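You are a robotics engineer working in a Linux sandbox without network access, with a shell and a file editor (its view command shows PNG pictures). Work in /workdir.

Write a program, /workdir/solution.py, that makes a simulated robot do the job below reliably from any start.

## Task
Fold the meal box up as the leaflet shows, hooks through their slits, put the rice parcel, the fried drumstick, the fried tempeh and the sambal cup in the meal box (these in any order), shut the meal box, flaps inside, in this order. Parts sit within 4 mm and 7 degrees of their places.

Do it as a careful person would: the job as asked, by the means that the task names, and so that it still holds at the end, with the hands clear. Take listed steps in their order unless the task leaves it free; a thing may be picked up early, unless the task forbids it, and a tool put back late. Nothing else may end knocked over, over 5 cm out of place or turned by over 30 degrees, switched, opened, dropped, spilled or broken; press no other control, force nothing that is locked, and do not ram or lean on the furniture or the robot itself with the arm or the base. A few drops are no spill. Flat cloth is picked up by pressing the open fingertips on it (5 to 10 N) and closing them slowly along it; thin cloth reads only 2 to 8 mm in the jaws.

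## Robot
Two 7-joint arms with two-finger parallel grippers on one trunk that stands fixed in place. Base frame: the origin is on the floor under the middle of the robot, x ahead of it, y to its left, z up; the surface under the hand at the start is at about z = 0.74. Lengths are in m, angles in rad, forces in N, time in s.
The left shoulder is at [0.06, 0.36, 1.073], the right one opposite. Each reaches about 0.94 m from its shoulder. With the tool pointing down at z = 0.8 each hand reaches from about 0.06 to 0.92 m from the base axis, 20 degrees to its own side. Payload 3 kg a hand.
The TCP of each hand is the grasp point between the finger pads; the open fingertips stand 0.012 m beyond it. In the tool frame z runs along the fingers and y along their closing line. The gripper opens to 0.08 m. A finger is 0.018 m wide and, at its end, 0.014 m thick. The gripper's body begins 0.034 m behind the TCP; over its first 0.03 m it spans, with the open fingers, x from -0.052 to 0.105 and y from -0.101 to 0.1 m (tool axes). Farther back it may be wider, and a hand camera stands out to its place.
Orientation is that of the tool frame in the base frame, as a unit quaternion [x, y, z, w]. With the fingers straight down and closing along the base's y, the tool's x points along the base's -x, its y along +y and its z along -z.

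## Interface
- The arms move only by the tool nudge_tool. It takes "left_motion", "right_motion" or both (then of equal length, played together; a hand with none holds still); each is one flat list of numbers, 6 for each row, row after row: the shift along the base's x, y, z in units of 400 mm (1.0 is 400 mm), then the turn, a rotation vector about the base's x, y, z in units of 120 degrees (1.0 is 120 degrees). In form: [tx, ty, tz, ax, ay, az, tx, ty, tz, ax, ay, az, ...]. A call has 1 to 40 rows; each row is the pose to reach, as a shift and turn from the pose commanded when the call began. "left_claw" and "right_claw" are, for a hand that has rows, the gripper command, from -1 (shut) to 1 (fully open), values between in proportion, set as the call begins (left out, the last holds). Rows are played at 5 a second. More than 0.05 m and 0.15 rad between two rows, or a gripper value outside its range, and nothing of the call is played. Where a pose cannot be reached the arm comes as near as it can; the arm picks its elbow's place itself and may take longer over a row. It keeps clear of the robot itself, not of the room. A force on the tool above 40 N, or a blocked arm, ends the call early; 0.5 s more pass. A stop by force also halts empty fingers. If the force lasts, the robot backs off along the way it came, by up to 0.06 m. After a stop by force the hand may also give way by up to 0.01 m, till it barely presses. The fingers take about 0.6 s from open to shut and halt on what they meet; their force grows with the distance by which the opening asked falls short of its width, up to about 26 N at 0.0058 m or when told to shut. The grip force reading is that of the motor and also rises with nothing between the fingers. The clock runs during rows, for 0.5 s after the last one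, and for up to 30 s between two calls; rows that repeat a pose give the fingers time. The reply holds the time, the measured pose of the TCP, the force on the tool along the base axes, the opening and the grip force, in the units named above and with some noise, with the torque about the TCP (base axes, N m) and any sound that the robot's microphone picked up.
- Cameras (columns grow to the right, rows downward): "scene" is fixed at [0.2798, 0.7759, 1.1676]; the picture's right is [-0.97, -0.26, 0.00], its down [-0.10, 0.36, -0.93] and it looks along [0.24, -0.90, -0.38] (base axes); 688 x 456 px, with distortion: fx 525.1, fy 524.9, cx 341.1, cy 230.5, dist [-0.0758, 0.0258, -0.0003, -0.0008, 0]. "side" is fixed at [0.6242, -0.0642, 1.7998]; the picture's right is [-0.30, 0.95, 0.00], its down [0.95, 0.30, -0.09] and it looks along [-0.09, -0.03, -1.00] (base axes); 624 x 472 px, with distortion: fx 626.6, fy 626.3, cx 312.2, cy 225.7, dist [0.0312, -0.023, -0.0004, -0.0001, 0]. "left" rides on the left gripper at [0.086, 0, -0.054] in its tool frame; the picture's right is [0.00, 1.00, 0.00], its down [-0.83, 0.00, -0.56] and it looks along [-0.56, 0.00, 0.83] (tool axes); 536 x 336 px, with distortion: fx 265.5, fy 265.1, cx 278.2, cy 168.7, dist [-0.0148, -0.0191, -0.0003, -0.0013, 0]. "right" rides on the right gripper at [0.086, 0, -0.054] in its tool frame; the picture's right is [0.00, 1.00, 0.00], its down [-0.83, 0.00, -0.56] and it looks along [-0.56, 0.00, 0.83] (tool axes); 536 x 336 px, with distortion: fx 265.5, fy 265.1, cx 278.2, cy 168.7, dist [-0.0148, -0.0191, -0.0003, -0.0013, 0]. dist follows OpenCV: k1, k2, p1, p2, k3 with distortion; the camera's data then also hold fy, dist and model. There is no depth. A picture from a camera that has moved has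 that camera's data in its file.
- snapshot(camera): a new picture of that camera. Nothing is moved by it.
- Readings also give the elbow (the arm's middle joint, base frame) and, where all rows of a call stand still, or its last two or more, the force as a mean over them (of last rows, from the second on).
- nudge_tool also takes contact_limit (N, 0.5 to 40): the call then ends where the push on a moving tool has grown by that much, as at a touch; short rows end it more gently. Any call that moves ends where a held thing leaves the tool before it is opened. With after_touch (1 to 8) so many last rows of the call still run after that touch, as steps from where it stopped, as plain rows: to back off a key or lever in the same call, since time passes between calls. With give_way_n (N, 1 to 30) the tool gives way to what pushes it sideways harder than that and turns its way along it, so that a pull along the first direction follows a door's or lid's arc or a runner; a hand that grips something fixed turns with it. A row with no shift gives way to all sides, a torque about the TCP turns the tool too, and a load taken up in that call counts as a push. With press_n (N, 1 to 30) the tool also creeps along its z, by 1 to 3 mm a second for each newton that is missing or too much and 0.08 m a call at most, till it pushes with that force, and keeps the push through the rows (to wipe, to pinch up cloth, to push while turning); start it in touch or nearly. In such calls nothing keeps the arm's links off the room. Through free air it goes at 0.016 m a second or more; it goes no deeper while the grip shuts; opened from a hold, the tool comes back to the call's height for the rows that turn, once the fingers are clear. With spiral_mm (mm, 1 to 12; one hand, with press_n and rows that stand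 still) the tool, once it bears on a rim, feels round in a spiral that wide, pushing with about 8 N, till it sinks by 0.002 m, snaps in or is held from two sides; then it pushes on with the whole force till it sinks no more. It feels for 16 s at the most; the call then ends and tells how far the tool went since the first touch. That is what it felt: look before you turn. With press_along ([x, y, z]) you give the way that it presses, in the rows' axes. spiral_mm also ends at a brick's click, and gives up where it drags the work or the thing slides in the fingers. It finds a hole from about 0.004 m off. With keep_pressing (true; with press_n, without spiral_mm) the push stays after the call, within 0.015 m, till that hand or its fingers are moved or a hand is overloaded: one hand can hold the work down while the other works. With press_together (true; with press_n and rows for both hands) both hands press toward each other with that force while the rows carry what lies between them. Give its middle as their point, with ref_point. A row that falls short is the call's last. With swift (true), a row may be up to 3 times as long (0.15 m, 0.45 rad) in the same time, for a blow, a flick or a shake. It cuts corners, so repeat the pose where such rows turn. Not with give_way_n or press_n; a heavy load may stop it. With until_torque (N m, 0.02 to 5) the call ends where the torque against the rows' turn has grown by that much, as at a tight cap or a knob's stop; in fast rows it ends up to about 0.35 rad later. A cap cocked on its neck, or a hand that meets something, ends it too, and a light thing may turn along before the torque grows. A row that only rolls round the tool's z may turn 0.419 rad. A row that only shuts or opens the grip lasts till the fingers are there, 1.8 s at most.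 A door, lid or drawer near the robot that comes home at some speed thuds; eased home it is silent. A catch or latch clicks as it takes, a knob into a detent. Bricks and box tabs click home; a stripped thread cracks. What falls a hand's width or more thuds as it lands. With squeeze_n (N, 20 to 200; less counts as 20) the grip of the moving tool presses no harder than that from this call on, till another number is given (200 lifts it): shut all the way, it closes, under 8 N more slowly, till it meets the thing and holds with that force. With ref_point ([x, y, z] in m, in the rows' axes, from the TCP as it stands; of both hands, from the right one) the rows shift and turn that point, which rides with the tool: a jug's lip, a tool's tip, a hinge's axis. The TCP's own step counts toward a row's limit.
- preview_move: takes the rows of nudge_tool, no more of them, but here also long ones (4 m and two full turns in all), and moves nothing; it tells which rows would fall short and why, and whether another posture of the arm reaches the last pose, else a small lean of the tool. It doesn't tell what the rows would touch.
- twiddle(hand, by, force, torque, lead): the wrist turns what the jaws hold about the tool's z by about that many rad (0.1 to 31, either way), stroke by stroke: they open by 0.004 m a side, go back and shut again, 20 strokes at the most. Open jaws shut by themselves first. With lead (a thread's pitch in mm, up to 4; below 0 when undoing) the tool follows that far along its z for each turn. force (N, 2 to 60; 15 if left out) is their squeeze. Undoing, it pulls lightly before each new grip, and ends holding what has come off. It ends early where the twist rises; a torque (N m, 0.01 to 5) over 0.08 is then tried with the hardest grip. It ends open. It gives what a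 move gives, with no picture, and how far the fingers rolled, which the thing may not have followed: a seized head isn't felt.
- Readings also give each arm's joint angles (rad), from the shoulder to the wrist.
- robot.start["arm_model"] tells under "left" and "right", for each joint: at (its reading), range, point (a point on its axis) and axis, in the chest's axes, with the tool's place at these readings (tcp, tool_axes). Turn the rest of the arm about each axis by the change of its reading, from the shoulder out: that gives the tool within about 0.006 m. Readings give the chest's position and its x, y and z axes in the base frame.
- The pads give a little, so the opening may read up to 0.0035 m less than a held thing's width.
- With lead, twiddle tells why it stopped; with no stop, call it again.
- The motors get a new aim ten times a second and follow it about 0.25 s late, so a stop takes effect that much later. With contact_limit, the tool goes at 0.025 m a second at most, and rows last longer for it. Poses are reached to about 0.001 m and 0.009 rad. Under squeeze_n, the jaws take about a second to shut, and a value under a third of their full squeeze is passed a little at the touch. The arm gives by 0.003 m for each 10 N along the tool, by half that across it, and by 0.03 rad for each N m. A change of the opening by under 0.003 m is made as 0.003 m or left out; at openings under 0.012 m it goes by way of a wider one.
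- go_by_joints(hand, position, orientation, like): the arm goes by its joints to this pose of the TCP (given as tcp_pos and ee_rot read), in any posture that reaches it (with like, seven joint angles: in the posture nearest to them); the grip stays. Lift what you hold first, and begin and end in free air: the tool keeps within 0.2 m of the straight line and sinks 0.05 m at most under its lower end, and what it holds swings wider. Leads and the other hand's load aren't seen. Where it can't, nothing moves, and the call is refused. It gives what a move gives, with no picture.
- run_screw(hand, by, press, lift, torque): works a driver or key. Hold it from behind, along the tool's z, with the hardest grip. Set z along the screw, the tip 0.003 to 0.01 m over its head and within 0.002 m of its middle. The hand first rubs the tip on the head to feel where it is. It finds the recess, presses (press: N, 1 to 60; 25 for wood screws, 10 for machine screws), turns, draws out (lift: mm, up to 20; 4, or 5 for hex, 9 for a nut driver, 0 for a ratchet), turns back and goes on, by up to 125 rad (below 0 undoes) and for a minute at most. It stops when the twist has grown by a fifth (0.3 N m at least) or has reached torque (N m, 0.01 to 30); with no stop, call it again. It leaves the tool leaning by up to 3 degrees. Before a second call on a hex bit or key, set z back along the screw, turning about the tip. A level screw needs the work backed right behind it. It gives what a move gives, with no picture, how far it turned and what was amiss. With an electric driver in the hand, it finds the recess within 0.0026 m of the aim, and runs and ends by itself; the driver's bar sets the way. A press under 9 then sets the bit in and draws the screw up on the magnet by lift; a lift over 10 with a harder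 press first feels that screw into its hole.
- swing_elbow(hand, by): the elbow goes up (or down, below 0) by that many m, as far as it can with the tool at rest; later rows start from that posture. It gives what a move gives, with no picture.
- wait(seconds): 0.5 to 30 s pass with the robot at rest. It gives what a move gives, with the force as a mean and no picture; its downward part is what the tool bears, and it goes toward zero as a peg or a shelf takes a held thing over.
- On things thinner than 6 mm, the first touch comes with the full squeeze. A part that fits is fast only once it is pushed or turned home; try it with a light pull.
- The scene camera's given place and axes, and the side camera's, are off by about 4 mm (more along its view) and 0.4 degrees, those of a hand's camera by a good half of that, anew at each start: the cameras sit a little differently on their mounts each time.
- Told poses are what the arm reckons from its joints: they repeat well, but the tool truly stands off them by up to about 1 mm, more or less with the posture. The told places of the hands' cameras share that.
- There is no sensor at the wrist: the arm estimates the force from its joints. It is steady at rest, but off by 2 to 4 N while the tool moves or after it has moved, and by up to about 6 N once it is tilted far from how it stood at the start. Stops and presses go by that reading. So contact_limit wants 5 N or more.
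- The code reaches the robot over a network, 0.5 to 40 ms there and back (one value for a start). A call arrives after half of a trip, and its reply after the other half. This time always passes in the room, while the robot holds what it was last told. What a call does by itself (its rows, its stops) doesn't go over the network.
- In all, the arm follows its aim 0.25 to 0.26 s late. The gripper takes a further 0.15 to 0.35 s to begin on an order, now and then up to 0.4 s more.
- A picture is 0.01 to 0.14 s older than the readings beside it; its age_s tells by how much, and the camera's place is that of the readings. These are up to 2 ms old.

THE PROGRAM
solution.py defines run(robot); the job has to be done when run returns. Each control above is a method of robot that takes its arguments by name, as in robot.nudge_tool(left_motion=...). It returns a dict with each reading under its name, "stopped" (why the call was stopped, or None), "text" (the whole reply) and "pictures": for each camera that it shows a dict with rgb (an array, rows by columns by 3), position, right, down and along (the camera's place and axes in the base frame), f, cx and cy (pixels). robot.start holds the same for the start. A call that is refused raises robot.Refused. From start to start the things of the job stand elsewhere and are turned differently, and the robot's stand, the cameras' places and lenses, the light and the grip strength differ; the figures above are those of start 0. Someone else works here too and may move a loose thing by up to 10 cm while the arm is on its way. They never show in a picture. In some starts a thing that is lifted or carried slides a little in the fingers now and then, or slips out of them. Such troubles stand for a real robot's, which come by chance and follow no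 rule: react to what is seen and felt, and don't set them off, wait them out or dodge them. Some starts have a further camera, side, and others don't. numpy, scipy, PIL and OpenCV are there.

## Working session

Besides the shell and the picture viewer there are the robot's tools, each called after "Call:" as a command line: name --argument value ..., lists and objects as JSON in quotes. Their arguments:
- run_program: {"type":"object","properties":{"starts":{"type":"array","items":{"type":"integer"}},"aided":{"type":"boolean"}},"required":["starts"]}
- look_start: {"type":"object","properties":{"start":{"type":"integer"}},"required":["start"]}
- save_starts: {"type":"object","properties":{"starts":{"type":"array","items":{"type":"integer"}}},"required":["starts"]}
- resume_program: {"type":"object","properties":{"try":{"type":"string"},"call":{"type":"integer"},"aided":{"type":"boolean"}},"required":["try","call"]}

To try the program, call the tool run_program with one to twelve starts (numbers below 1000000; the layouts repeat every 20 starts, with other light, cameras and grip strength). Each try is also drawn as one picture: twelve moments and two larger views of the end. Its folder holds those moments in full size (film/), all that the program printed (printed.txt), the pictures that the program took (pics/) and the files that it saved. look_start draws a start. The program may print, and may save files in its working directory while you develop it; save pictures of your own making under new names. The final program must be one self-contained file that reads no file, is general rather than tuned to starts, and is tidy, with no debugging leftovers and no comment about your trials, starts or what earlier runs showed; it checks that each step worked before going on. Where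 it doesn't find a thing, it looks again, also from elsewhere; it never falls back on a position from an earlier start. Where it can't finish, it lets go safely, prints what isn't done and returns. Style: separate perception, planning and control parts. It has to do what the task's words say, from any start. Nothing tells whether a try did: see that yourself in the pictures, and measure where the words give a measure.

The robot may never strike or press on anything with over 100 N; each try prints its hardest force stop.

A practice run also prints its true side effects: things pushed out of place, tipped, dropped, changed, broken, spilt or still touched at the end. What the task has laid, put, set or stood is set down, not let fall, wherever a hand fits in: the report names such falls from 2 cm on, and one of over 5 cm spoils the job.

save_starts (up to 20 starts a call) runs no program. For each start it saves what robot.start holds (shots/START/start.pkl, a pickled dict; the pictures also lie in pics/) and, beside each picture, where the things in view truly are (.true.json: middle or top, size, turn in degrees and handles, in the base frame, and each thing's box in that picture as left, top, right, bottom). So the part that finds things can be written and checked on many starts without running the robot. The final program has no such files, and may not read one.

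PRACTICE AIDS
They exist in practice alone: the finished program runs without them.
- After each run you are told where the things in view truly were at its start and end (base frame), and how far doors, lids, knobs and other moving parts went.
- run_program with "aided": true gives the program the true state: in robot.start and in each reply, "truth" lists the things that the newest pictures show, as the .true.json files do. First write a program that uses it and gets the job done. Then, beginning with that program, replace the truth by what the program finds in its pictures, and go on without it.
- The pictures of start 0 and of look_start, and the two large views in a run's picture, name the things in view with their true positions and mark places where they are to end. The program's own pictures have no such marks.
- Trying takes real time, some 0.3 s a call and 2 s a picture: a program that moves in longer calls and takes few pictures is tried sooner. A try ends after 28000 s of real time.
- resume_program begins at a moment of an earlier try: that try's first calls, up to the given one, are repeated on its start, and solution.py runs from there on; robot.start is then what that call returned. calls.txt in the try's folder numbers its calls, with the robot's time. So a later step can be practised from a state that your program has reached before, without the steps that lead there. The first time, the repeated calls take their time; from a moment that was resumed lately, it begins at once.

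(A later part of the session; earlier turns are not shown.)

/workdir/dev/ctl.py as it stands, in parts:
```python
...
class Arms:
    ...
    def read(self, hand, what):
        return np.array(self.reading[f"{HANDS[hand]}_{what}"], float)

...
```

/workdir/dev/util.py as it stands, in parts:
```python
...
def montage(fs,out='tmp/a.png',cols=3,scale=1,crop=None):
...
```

Call:
resume_program --try "030_start0" --call 264 --aided true

```text
start 0: the program ran to its end; ended at 500 s after 30 calls; force stops 0; side effects: none; picture: runs/038_start0/film.png
truly, at the start (base frame, m): meal box middle [0.578, -0.067, 0.741], turned 86.0 degrees; rice parcel middle [0.559, -0.395, 0.76], turned 132.0 degrees; meal box inside top [0.578, -0.067, 0.741], turned 86.0 degrees; fried drumstick middle [0.51, 0.307, 0.759], turned 94.0 degrees; fried tempeh middle [0.601, 0.321, 0.753], turned 80.0 degrees; sambal cup middle [0.626, -0.327, 0.757], turned 136.0 degrees; yellow tray middle [0.536, 0.32, 0.746], turned 86.0 degrees; meal box back left hook middle [0.493, -0.196, 0.741], turned to 0.0 degrees (shut 90.0, open 0.0); meal box back right hook middle [0.511, 0.073, 0.741], turned to 0.0 degrees (shut 90.0, open 0.0); meal box back left corner tab middle [0.486, -0.169, 0.741], turned to 0.0 degrees (shut 90.0, open 0.0); meal box left lid wing middle [0.399, -0.15, 0.741], turned to 0.0 degrees (shut 90.0, open 0.0); meal box back right corner tab middle [0.5, 0.048, 0.741], turned to 0.0 degrees (shut 90.0, open 0.0); meal box left wall middle [0.57, -0.184, 0.741], turned to 0.0 degrees (shut 90.0, open 0.0); meal box right wall middle [0.586, 0.05, 0.741], turned to 0.0 degrees (shut 90.0, open 0.0); meal box right lid wing middle [0.412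, 0.04, 0.741], turned to 0.0 degrees (shut 90.0, open 0.0); pink tray middle [0.587, -0.366, 0.746], turned 136.0 degrees
truly, at the end (base frame, m): meal box middle [0.515, 0.002, 0.741], turned -89.0 degrees; fried drumstick middle [0.511, 0.06, 0.756], turned -84.0 degrees; fried tempeh middle [0.489, 0.015, 0.75], turned 179.0 degrees; sambal cup middle [0.382, -0.053, 0.753], turned 89.0 degrees; meal box right lid wing middle [0.519, -0.084, 0.788], turned to 86.5 degrees (shut 90.0, open 0.0); meal box left lid wing middle [0.516, 0.088, 0.788], turned to 88.5 degrees (shut 90.0, open 0.0); meal box right wall middle [0.516, -0.086, 0.77], turned to 89.5 degrees (shut 90.0, open 0.0); meal box left wall middle [0.513, 0.09, 0.77], turned to 90.7 degrees (shut 90.0, open 0.0); meal box back right corner tab middle [0.556, -0.088, 0.768], turned to 88.0 degrees (shut 90.0, open 0.0); meal box back left corner tab middle [0.553, 0.094, 0.768], turned to 87.9 degrees (shut 90.0, open 0.0); meal box front right corner tab middle [0.476, -0.089, 0.768], turned to 89.8 degrees (shut 90.0, open 0.0); meal box front left corner tab middle [0.473, 0.093, 0.768], turned to 87.8 degrees (shut 90.0, open 0.0); meal box back left hook middle [0.532, 0.089, 0.759], turned to 88.4 degrees (shut 90.0, open 0.0); meal box lid middle [0.517, 0.002, 0.798], turned to 91.6 degrees (shut 90.0, open 0.0); meal box tuck flap middle [0.458, 0.001, 0.784], turned to 84.7 degrees (shut 90.0, open 0.0); meal box back wall middle [0.574, 0.003, 0.769], turned to 88.9 degrees (shut 90.0, open 0.0)
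truly, parts that move: meal box back left hook turns from 90 (shut) to 0 (open) degrees: 0 at the start, 0 to 88.4 on the way, 88.4 at the end; meal box back right hook turns from 90 (shut) to 0 (open) degrees: 0 at the start, 0 to 87.8 on the way, 87.8 at the end; meal box back left corner tab turns from 90 (shut) to 0 (open) degrees: 0 at the start, 0 to 88 on the way, 87.9 at the end; meal box left lid wing turns from 90 (shut) to 0 (open) degrees: 0 at the start, 0 to 106.7 on the way, 88.5 at the end; meal box back right corner tab turns from 90 (shut) to 0 (open) degrees: 0 at the start, 0 to 88.2 on the way, 88 at the end; meal box left wall turns from 90 (shut) to 0 (open) degrees: 0 at the start, 0 to 91.2 on the way, 90.7 at the end; meal box right wall turns from 90 (shut) to 0 (open) degrees: 0 at the start, 0 to 89.6 on the way, 89.5 at the end; meal box right lid wing turns from 90 (shut) to 0 (open) degrees: 0 at the start, 0 to 114.3 on the way, 86.5 at the end
```

```bash
cd /workdir && dev/L
```

```text
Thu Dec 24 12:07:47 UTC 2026
== /workdir/runs/038_start0
wings [ 31.5 -45.    4.   24. ] 0.0 0.0 457.8 l[-0.4  0.   0.1] F[-0.  1. -1.] r[ 0.5 -0.1 -0.1] F[ 0. -3. -2.] | [0. 0. 1.] -0 t0 BLH=88.4 BLT=88 BRT=88.2 FLT=88 FRT=90.1 LID=32.5 LW=91.2 LWG=33.2 RW=89.6 RWG=33.3
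wings [ 31.5 -25.    4.   24. ] 24.2 24.2 459.2 l[-0.1  0.3  0.1] F[-1.  0.  0.] r[ 0.8  0.1 -0.1] F[ 0. -3. -1.] | [0. 0. 1.] -0 t0 
wings [31.5  5.5 15.  24. ] 23.8 24.6 463.2 l[-0.4  0.3  0.6] F[-3.  0. -1.] r[0.1 0.2 0.5] F[ 3. -1. -1.] | [ 2. -3.  1.] 2 t0 LID=27.2 LWG=99.7 RWG=104.4 TF=34.5
wings [38.   5.5 12.4 50. ] 23.8 23.0 464.8 l[-0.5 -0.1  0. ] F[-2. -1. -0.] r[ 0.4 -0.6 -0.1] F[ 1. -3. -0.] | [-0. -5.  1.] -0 t0 LID=35.1 LWG=105.7 RWG=112.6
wings [61.   5.5 12.4 50. ] 23.8 23.0 466.4 l[-0.6  0.5  0.4] F[-2.  0. -0.] r[0.2 0.4 0.3] F[ 4. -1. -1.] | [-0. -6.  1.] -0 t0 LID=58 LWG=106.5 RWG=110.7
[([0.379, 0.323, 0.195, 2.377, 1.419, 0.239, -2.424], [0.2179, 0.28, 1.3469]), ([0.859, 0.344, -0.281, 2.351, 1.511, 0.372, -2.44], [0.1961, -0.238, 1.344])]
twisted 468.7 l[0.2 0.3 0.5] F[-1.  1. -0.] | [-0. -7.  1.] 1 t0 LWG=98.7 RWG=114.3
[([0.354, 0.33, 0.232, 2.37, 1.41, 0.223, -2.937], [0.2211, 0.2802, 1.3459]), ([0.859, 0.344, -0.281, 2.351, 1.506, 0.374, -2.435], [0.1961, -0.238, 1.344])]
left wing 470.2 r[-0.4 -0.1 -0.4] F[-0. -1. -1.] | [ 1. -7.  1.] 1 t0 LWG=97.9 RWG=86.2
on lid 472.8 r[-0.5  0.4  0.5] F[-0. -1. -0.] | [ 3. -8.  1.] 2 t0 FW=88.6 LWG=90
left wing 474.3 l[0.1 0.  0.4] F[1. 0. 1.] | [ 3. -8.  1.] 2 t0 
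tuck (68, -92, 87) 475.4 r[ 0.5 -0.3  0. ] F[ 0. -0.  1.] l[0.3 0.  0.3] F[1. 0. 0.] | [ 3. -9.  1.] 2 t0 LID=66.5
backing 479.9 l[0.6 0.3 0.3] F[-2.  1. -2.] | [ 3. -9.  1.] 2 t0 BW=89.1
[([0.428, 0.922, 0.07, 1.361, 0.201, 1.365, -2.742], [0.3321, 0.2299, 1.1979]), ([1.082, 0.346, -0.339, 2.351, 0.513, 0.368, -1.283], [0.1689, -0.2141, 1.3439])]
tuck (68, -71, 80) 481.4 r[-0.5 -0.2  1. ] F[ 1. -5.  3.] l[0.2 1.  0.6] F[-2.  3. -2.] | [2. 1. 1.] 2 t0 LID=68.3 TF=36.9
tuck (68, -49, 65) 483.1 r[-0.8 -0.1  1.9] F[-0. -4.  4.] l[0.  1.5 0.7] F[-2.  4. -3.] | [3. 2. 1.] 2 t0 LID=66.6 TF=98.8
[([0.426, 0.923, 0.07, 1.358, 0.199, 1.365, -2.742], [0.3321, 0.2299, 1.1979]), ([1.016, 0.456, -0.304, 2.258, 0.539, 0.295, -1.344], [0.1921, -0.195, 1.322])]
tuck (79, -55, 62) 484.3 r[-0.3  0.5  0.4] F[-2.  0.  2.] l[0.3 0.2 0.5] F[-1.  2. -2.] | [ 3. -0.  1.] 2 t0 LID=77.8 TF=96.7
tuck (80, -64, 62) 485.2 r[ 0.   0.1 -0.2] F[ 0.  0. -1.] l[0.1 0.4 0.4] F[-1.  2. -2.] | [ 3. -5.  1.] 1 t0 LID=79.5 TF=90.8
tuck (85, -64, 62) 488.2 r[-0.4 -0.   0.7] F[ 1. -2.  1.] l[0.4 0.4 0.2] F[-1. -0. -2.] | [ 3. -5.  1.] 1 t0 BRH=87.8 LID=83.8 LWG=89 TF=89.8
tuck (88, -64, 62) 488.9 r[0.  0.  0.2] F[-0. -0.  1.] l[0.2 0.1 0.3] F[-1. -0. -2.] | [ 3. -5.  1.] 1 t0 LID=87.8 TF=87.7
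tuck (90, -64, 61) 489.6 r[-0.1  0.1  0.3] F[-1. -1.  1.] l[0.3 0.2 0.4] F[-1. -0. -2.] | [ 3. -5.  1.] 1 t0 LID=89.7 TF=86.4
tuck (92, -64, 60) 490.4 r[-0.2 -0.   0.9] F[-0. -1.  1.] l[0.2 0.3 0.3] F[-0.  0. -2.] | [ 3. -5.  1.] 1 t0 LID=91.6 TF=84.8
look [515.   2. 740.] -88.9 494.0 | [0. 0. 1.] -0 t0 
look [515.   2. 740.] -88.9 499.5 | [0. 0. 1.] -0 t0 
```

```bash
cd /workdir
cp -r dev /workdir/tmp/dev_bak_038; ls runs/038_start0/pics; python3 -c "
exec(open('dev/util.py').read())
fs=sorted(glob.glob('runs/038_start0/pics/*.png'))
montage(fs[2:4]+fs[-3:-1],cols=2)"
```

```text
315_scene.json
315_scene.png
321_scene.json
321_scene.png
330_scene.json
330_scene.png
331_right.json
331_right.png
340_left.json
340_left.png
341_right.json
341_right.png
343_scene.json
343_scene.png
```

View /workdir/tmp/a.png

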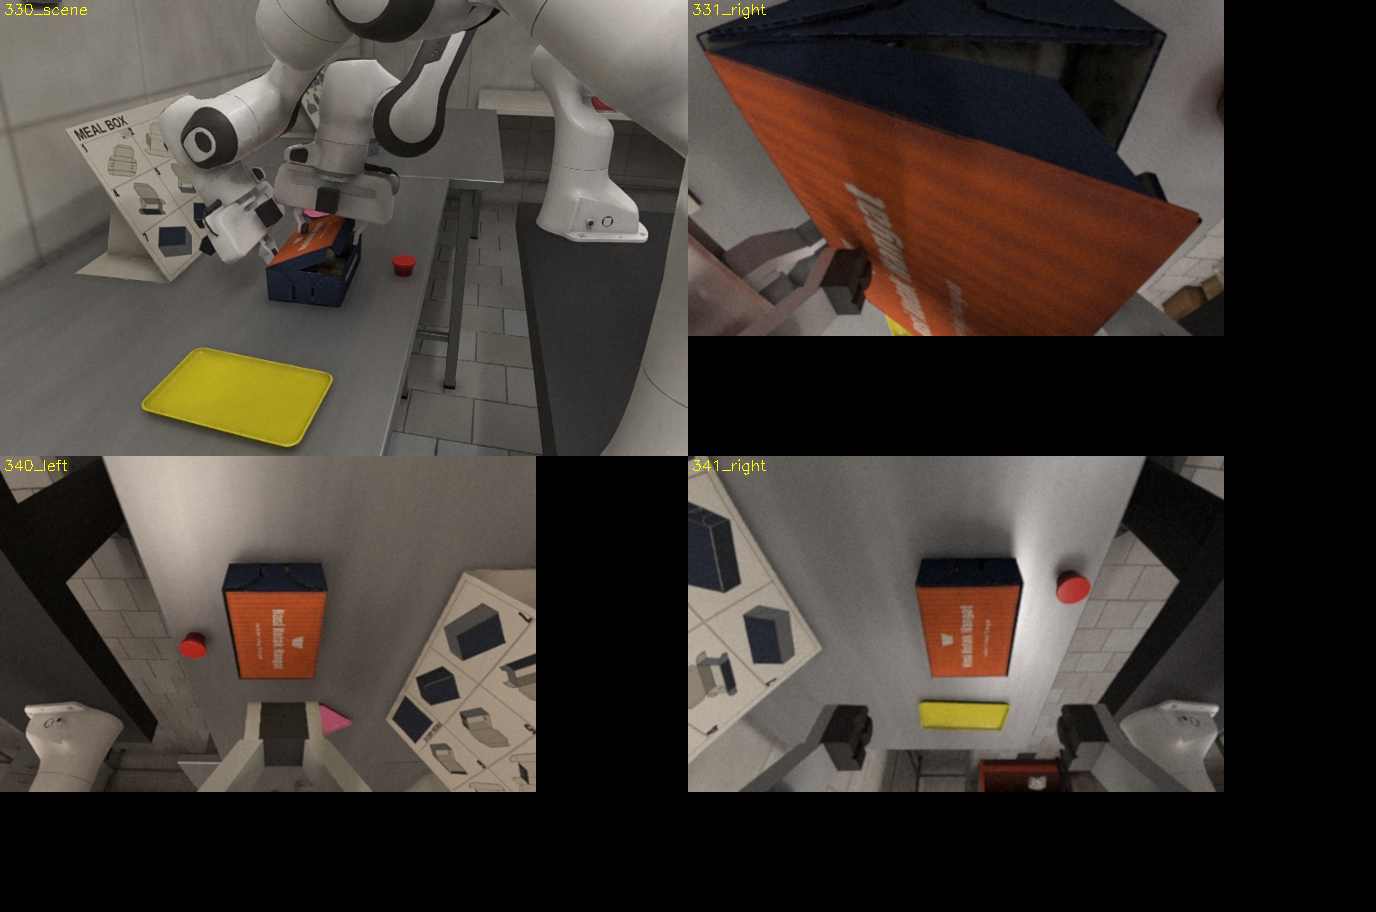

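View /workdir/tmp/layouts.png

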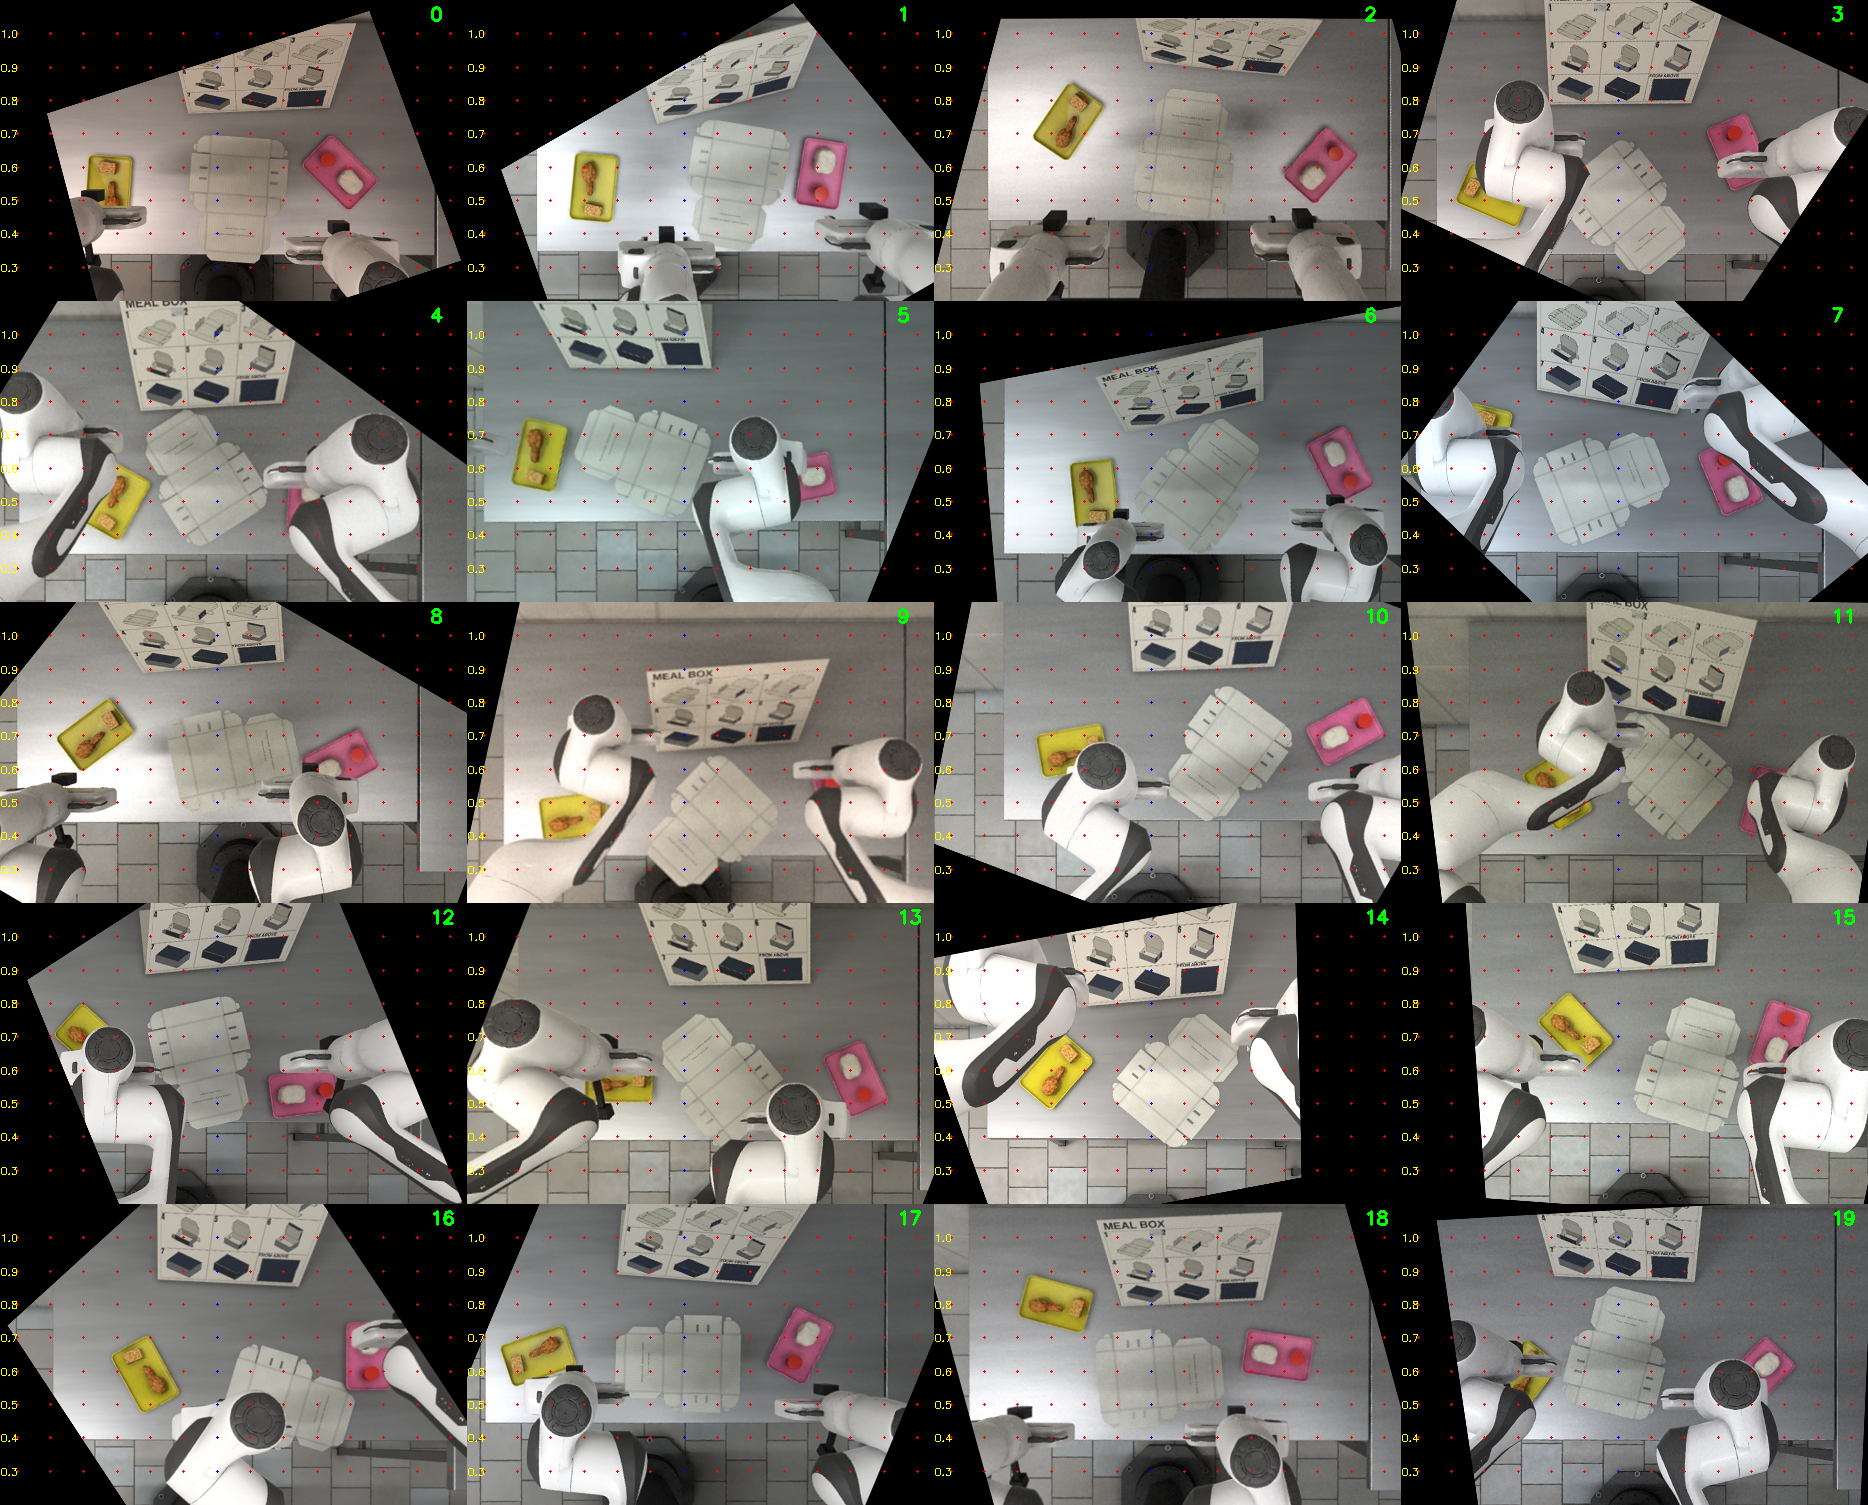

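```bash
cd /workdir && ls runs/025_start0/pics | grep png | tr '\n' ' '; python3 -c "
exec(open('dev/util.py').read())
fs=[f for f in sorted(glob.glob('runs/025_start0/pics/*.png')) if 'scene' not in f]
montage(fs[:20],cols=4,scale=.72)"
```

```text
188_scene.png 199_left.png 201_scene.png 203_right.png 205_right.png 211_right.png 213_right.png 222_right.png 224_scene.png 226_left.png 228_left.png 234_left.png 237_left.png 245_left.png 246_scene.png 248_left.png 250_left.png 256_left.png 258_left.png 265_left.png 267_scene.png 269_right.png 271_right.png 277_right.png 279_right.png 286_right.png 
```

View /workdir/tmp/a.png

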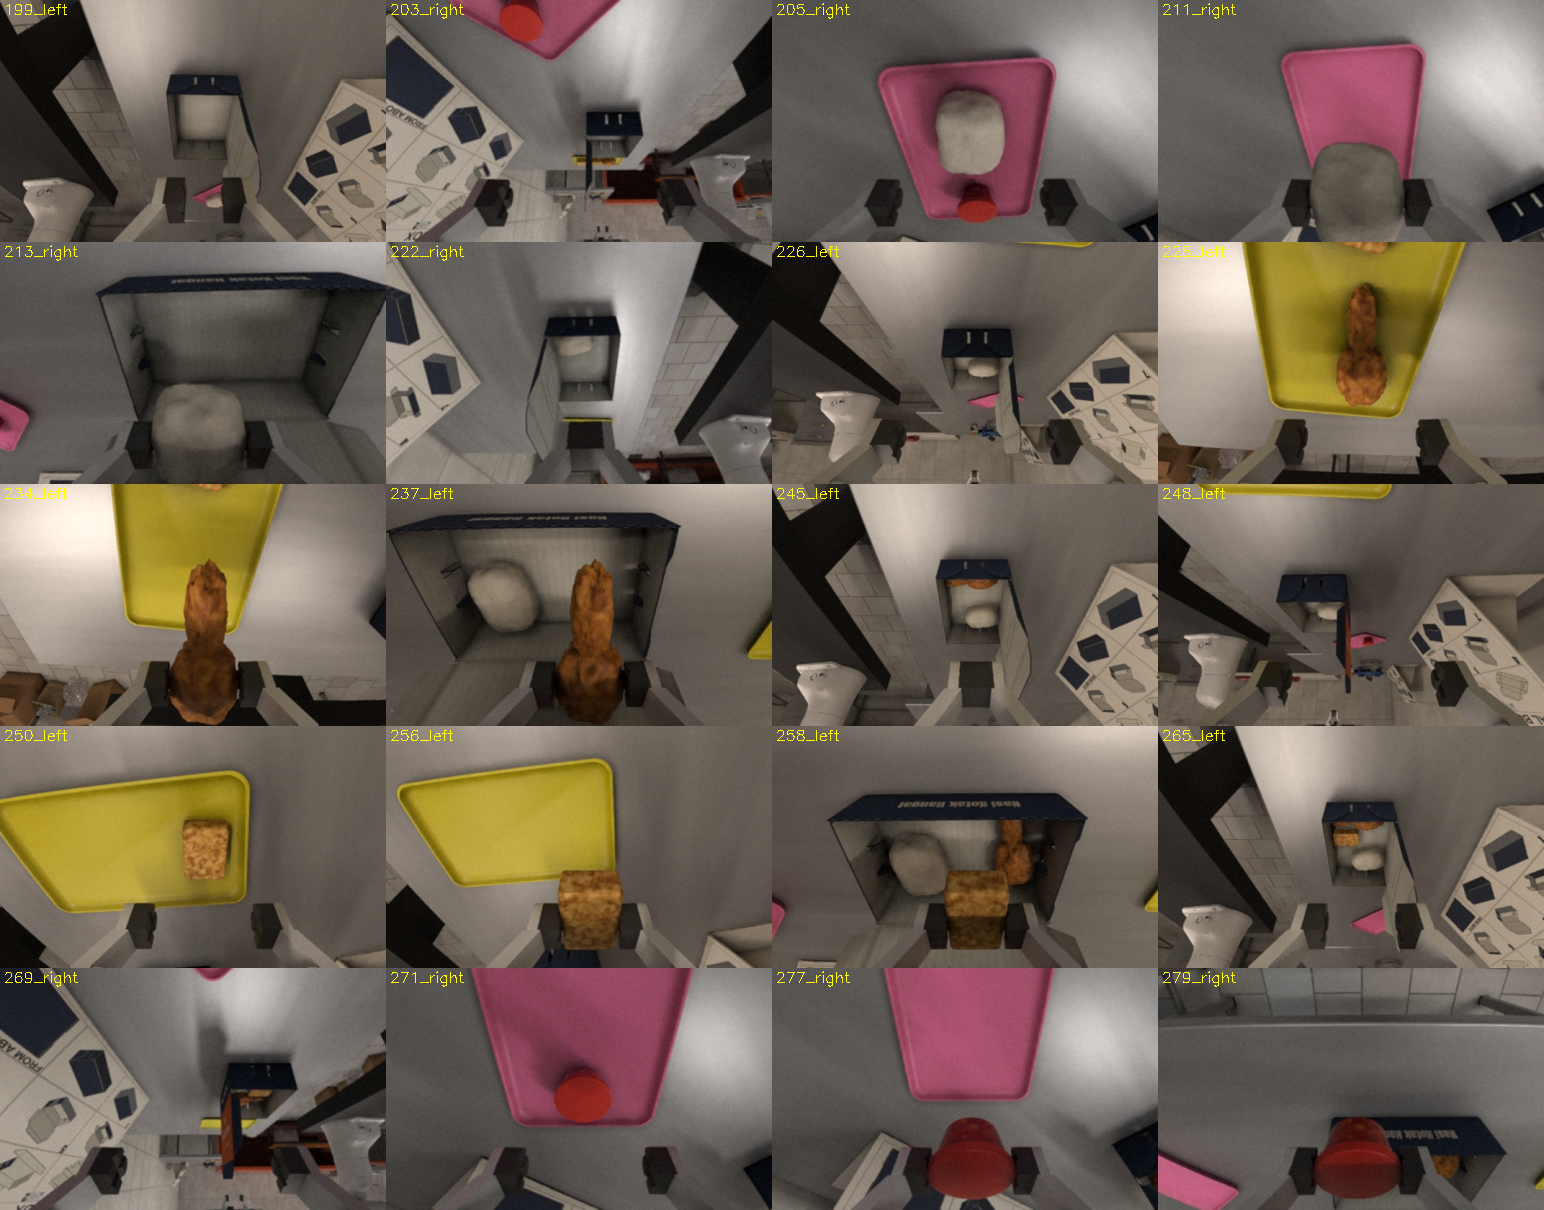

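```bash
cd /workdir && ls runs/019_start1/pics runs/022_start0/pics runs/023_start0/pics | grep png | tr '\n' ' '; python3 -c "
exec(open('dev/util.py').read())
a=[f for f in sorted(glob.glob('runs/019_start1/pics/*.png')) if 'scene' not in f and 'side' not in f]
b=[f for f in sorted(glob.glob('runs/022_start0/pics/*.png')) if 'scene' not in f and 'side' not in f]
c=[f for f in sorted(glob.glob('runs/023_start0/pics/*.png')) if 'scene' not in f and 'side' not in f]
montage([a[4],b[-2],c[1],c[-1]],cols=2,scale=1.7)"; cat runs/023_start0/pics/$(ls runs/023_start0/pics | grep left.json | head -1)
```

```text
000_left.png 000_right.png 000_scene.png 000_side.png 002_scene.png 004_left.png 005_right.png 124_left.png 129_left.png 141_left.png 159_left.png 163_right.png 175_left.png 176_right.png 180_right.png 190_right.png 195_right.png 196_left.png 199_left.png 208_left.png 130_left.png 146_left.png 149_right.png 156_left.png 157_right.png 162_right.png 167_right.png 173_right.png 174_left.png 177_left.png 181_left.png 184_left.png 185_right.png 186_scene.png {"position": [0.515, 0.2638, 0.9788], "right": [0.9999, -0.0124, -0.0035], "down": [-0.0065, -0.7174, 0.6966], "along": [-0.0111, -0.6964, -0.7175], "f": 265.5, "cx": 278.2, "cy": 168.7, "fy": 265.1, "dist": [-0.0148, -0.0191, -0.0003, -0.0013, 0], "model": "radial", "age_s": 0.013}Traceback (most recent call last):
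  File "<string>", line 6, in <module>
    montage([a[4],b[-2],c[1],c[-1]],cols=2,scale=1.7)
             ~^^^
IndexError: list index out of range
```

View /workdir/tmp/a.png

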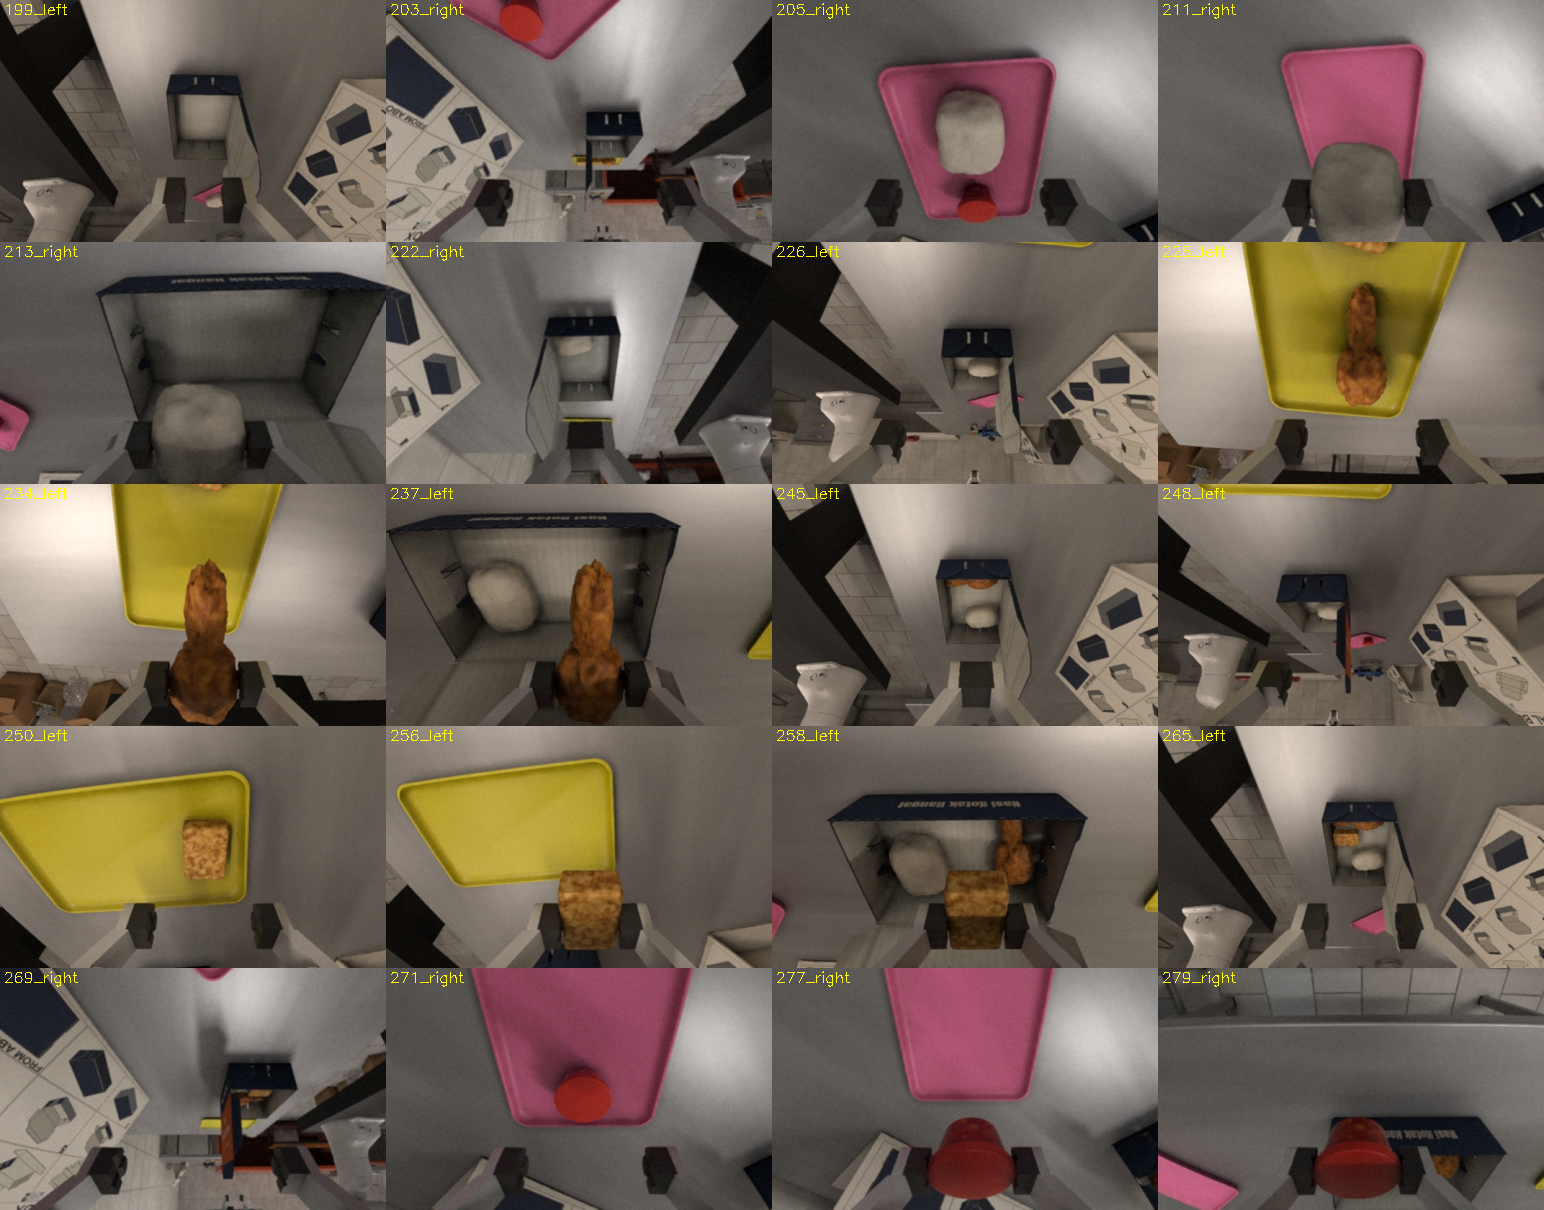

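```bash
cd /workdir && python3 -c "
exec(open('dev/util.py').read())
montage(['runs/019_start1/pics/004_left.png','runs/022_start0/pics/196_left.png','runs/023_start0/pics/149_right.png','runs/023_start0/pics/185_right.png'],cols=2,scale=1.6)" && echo ok
```

```text
ok
```

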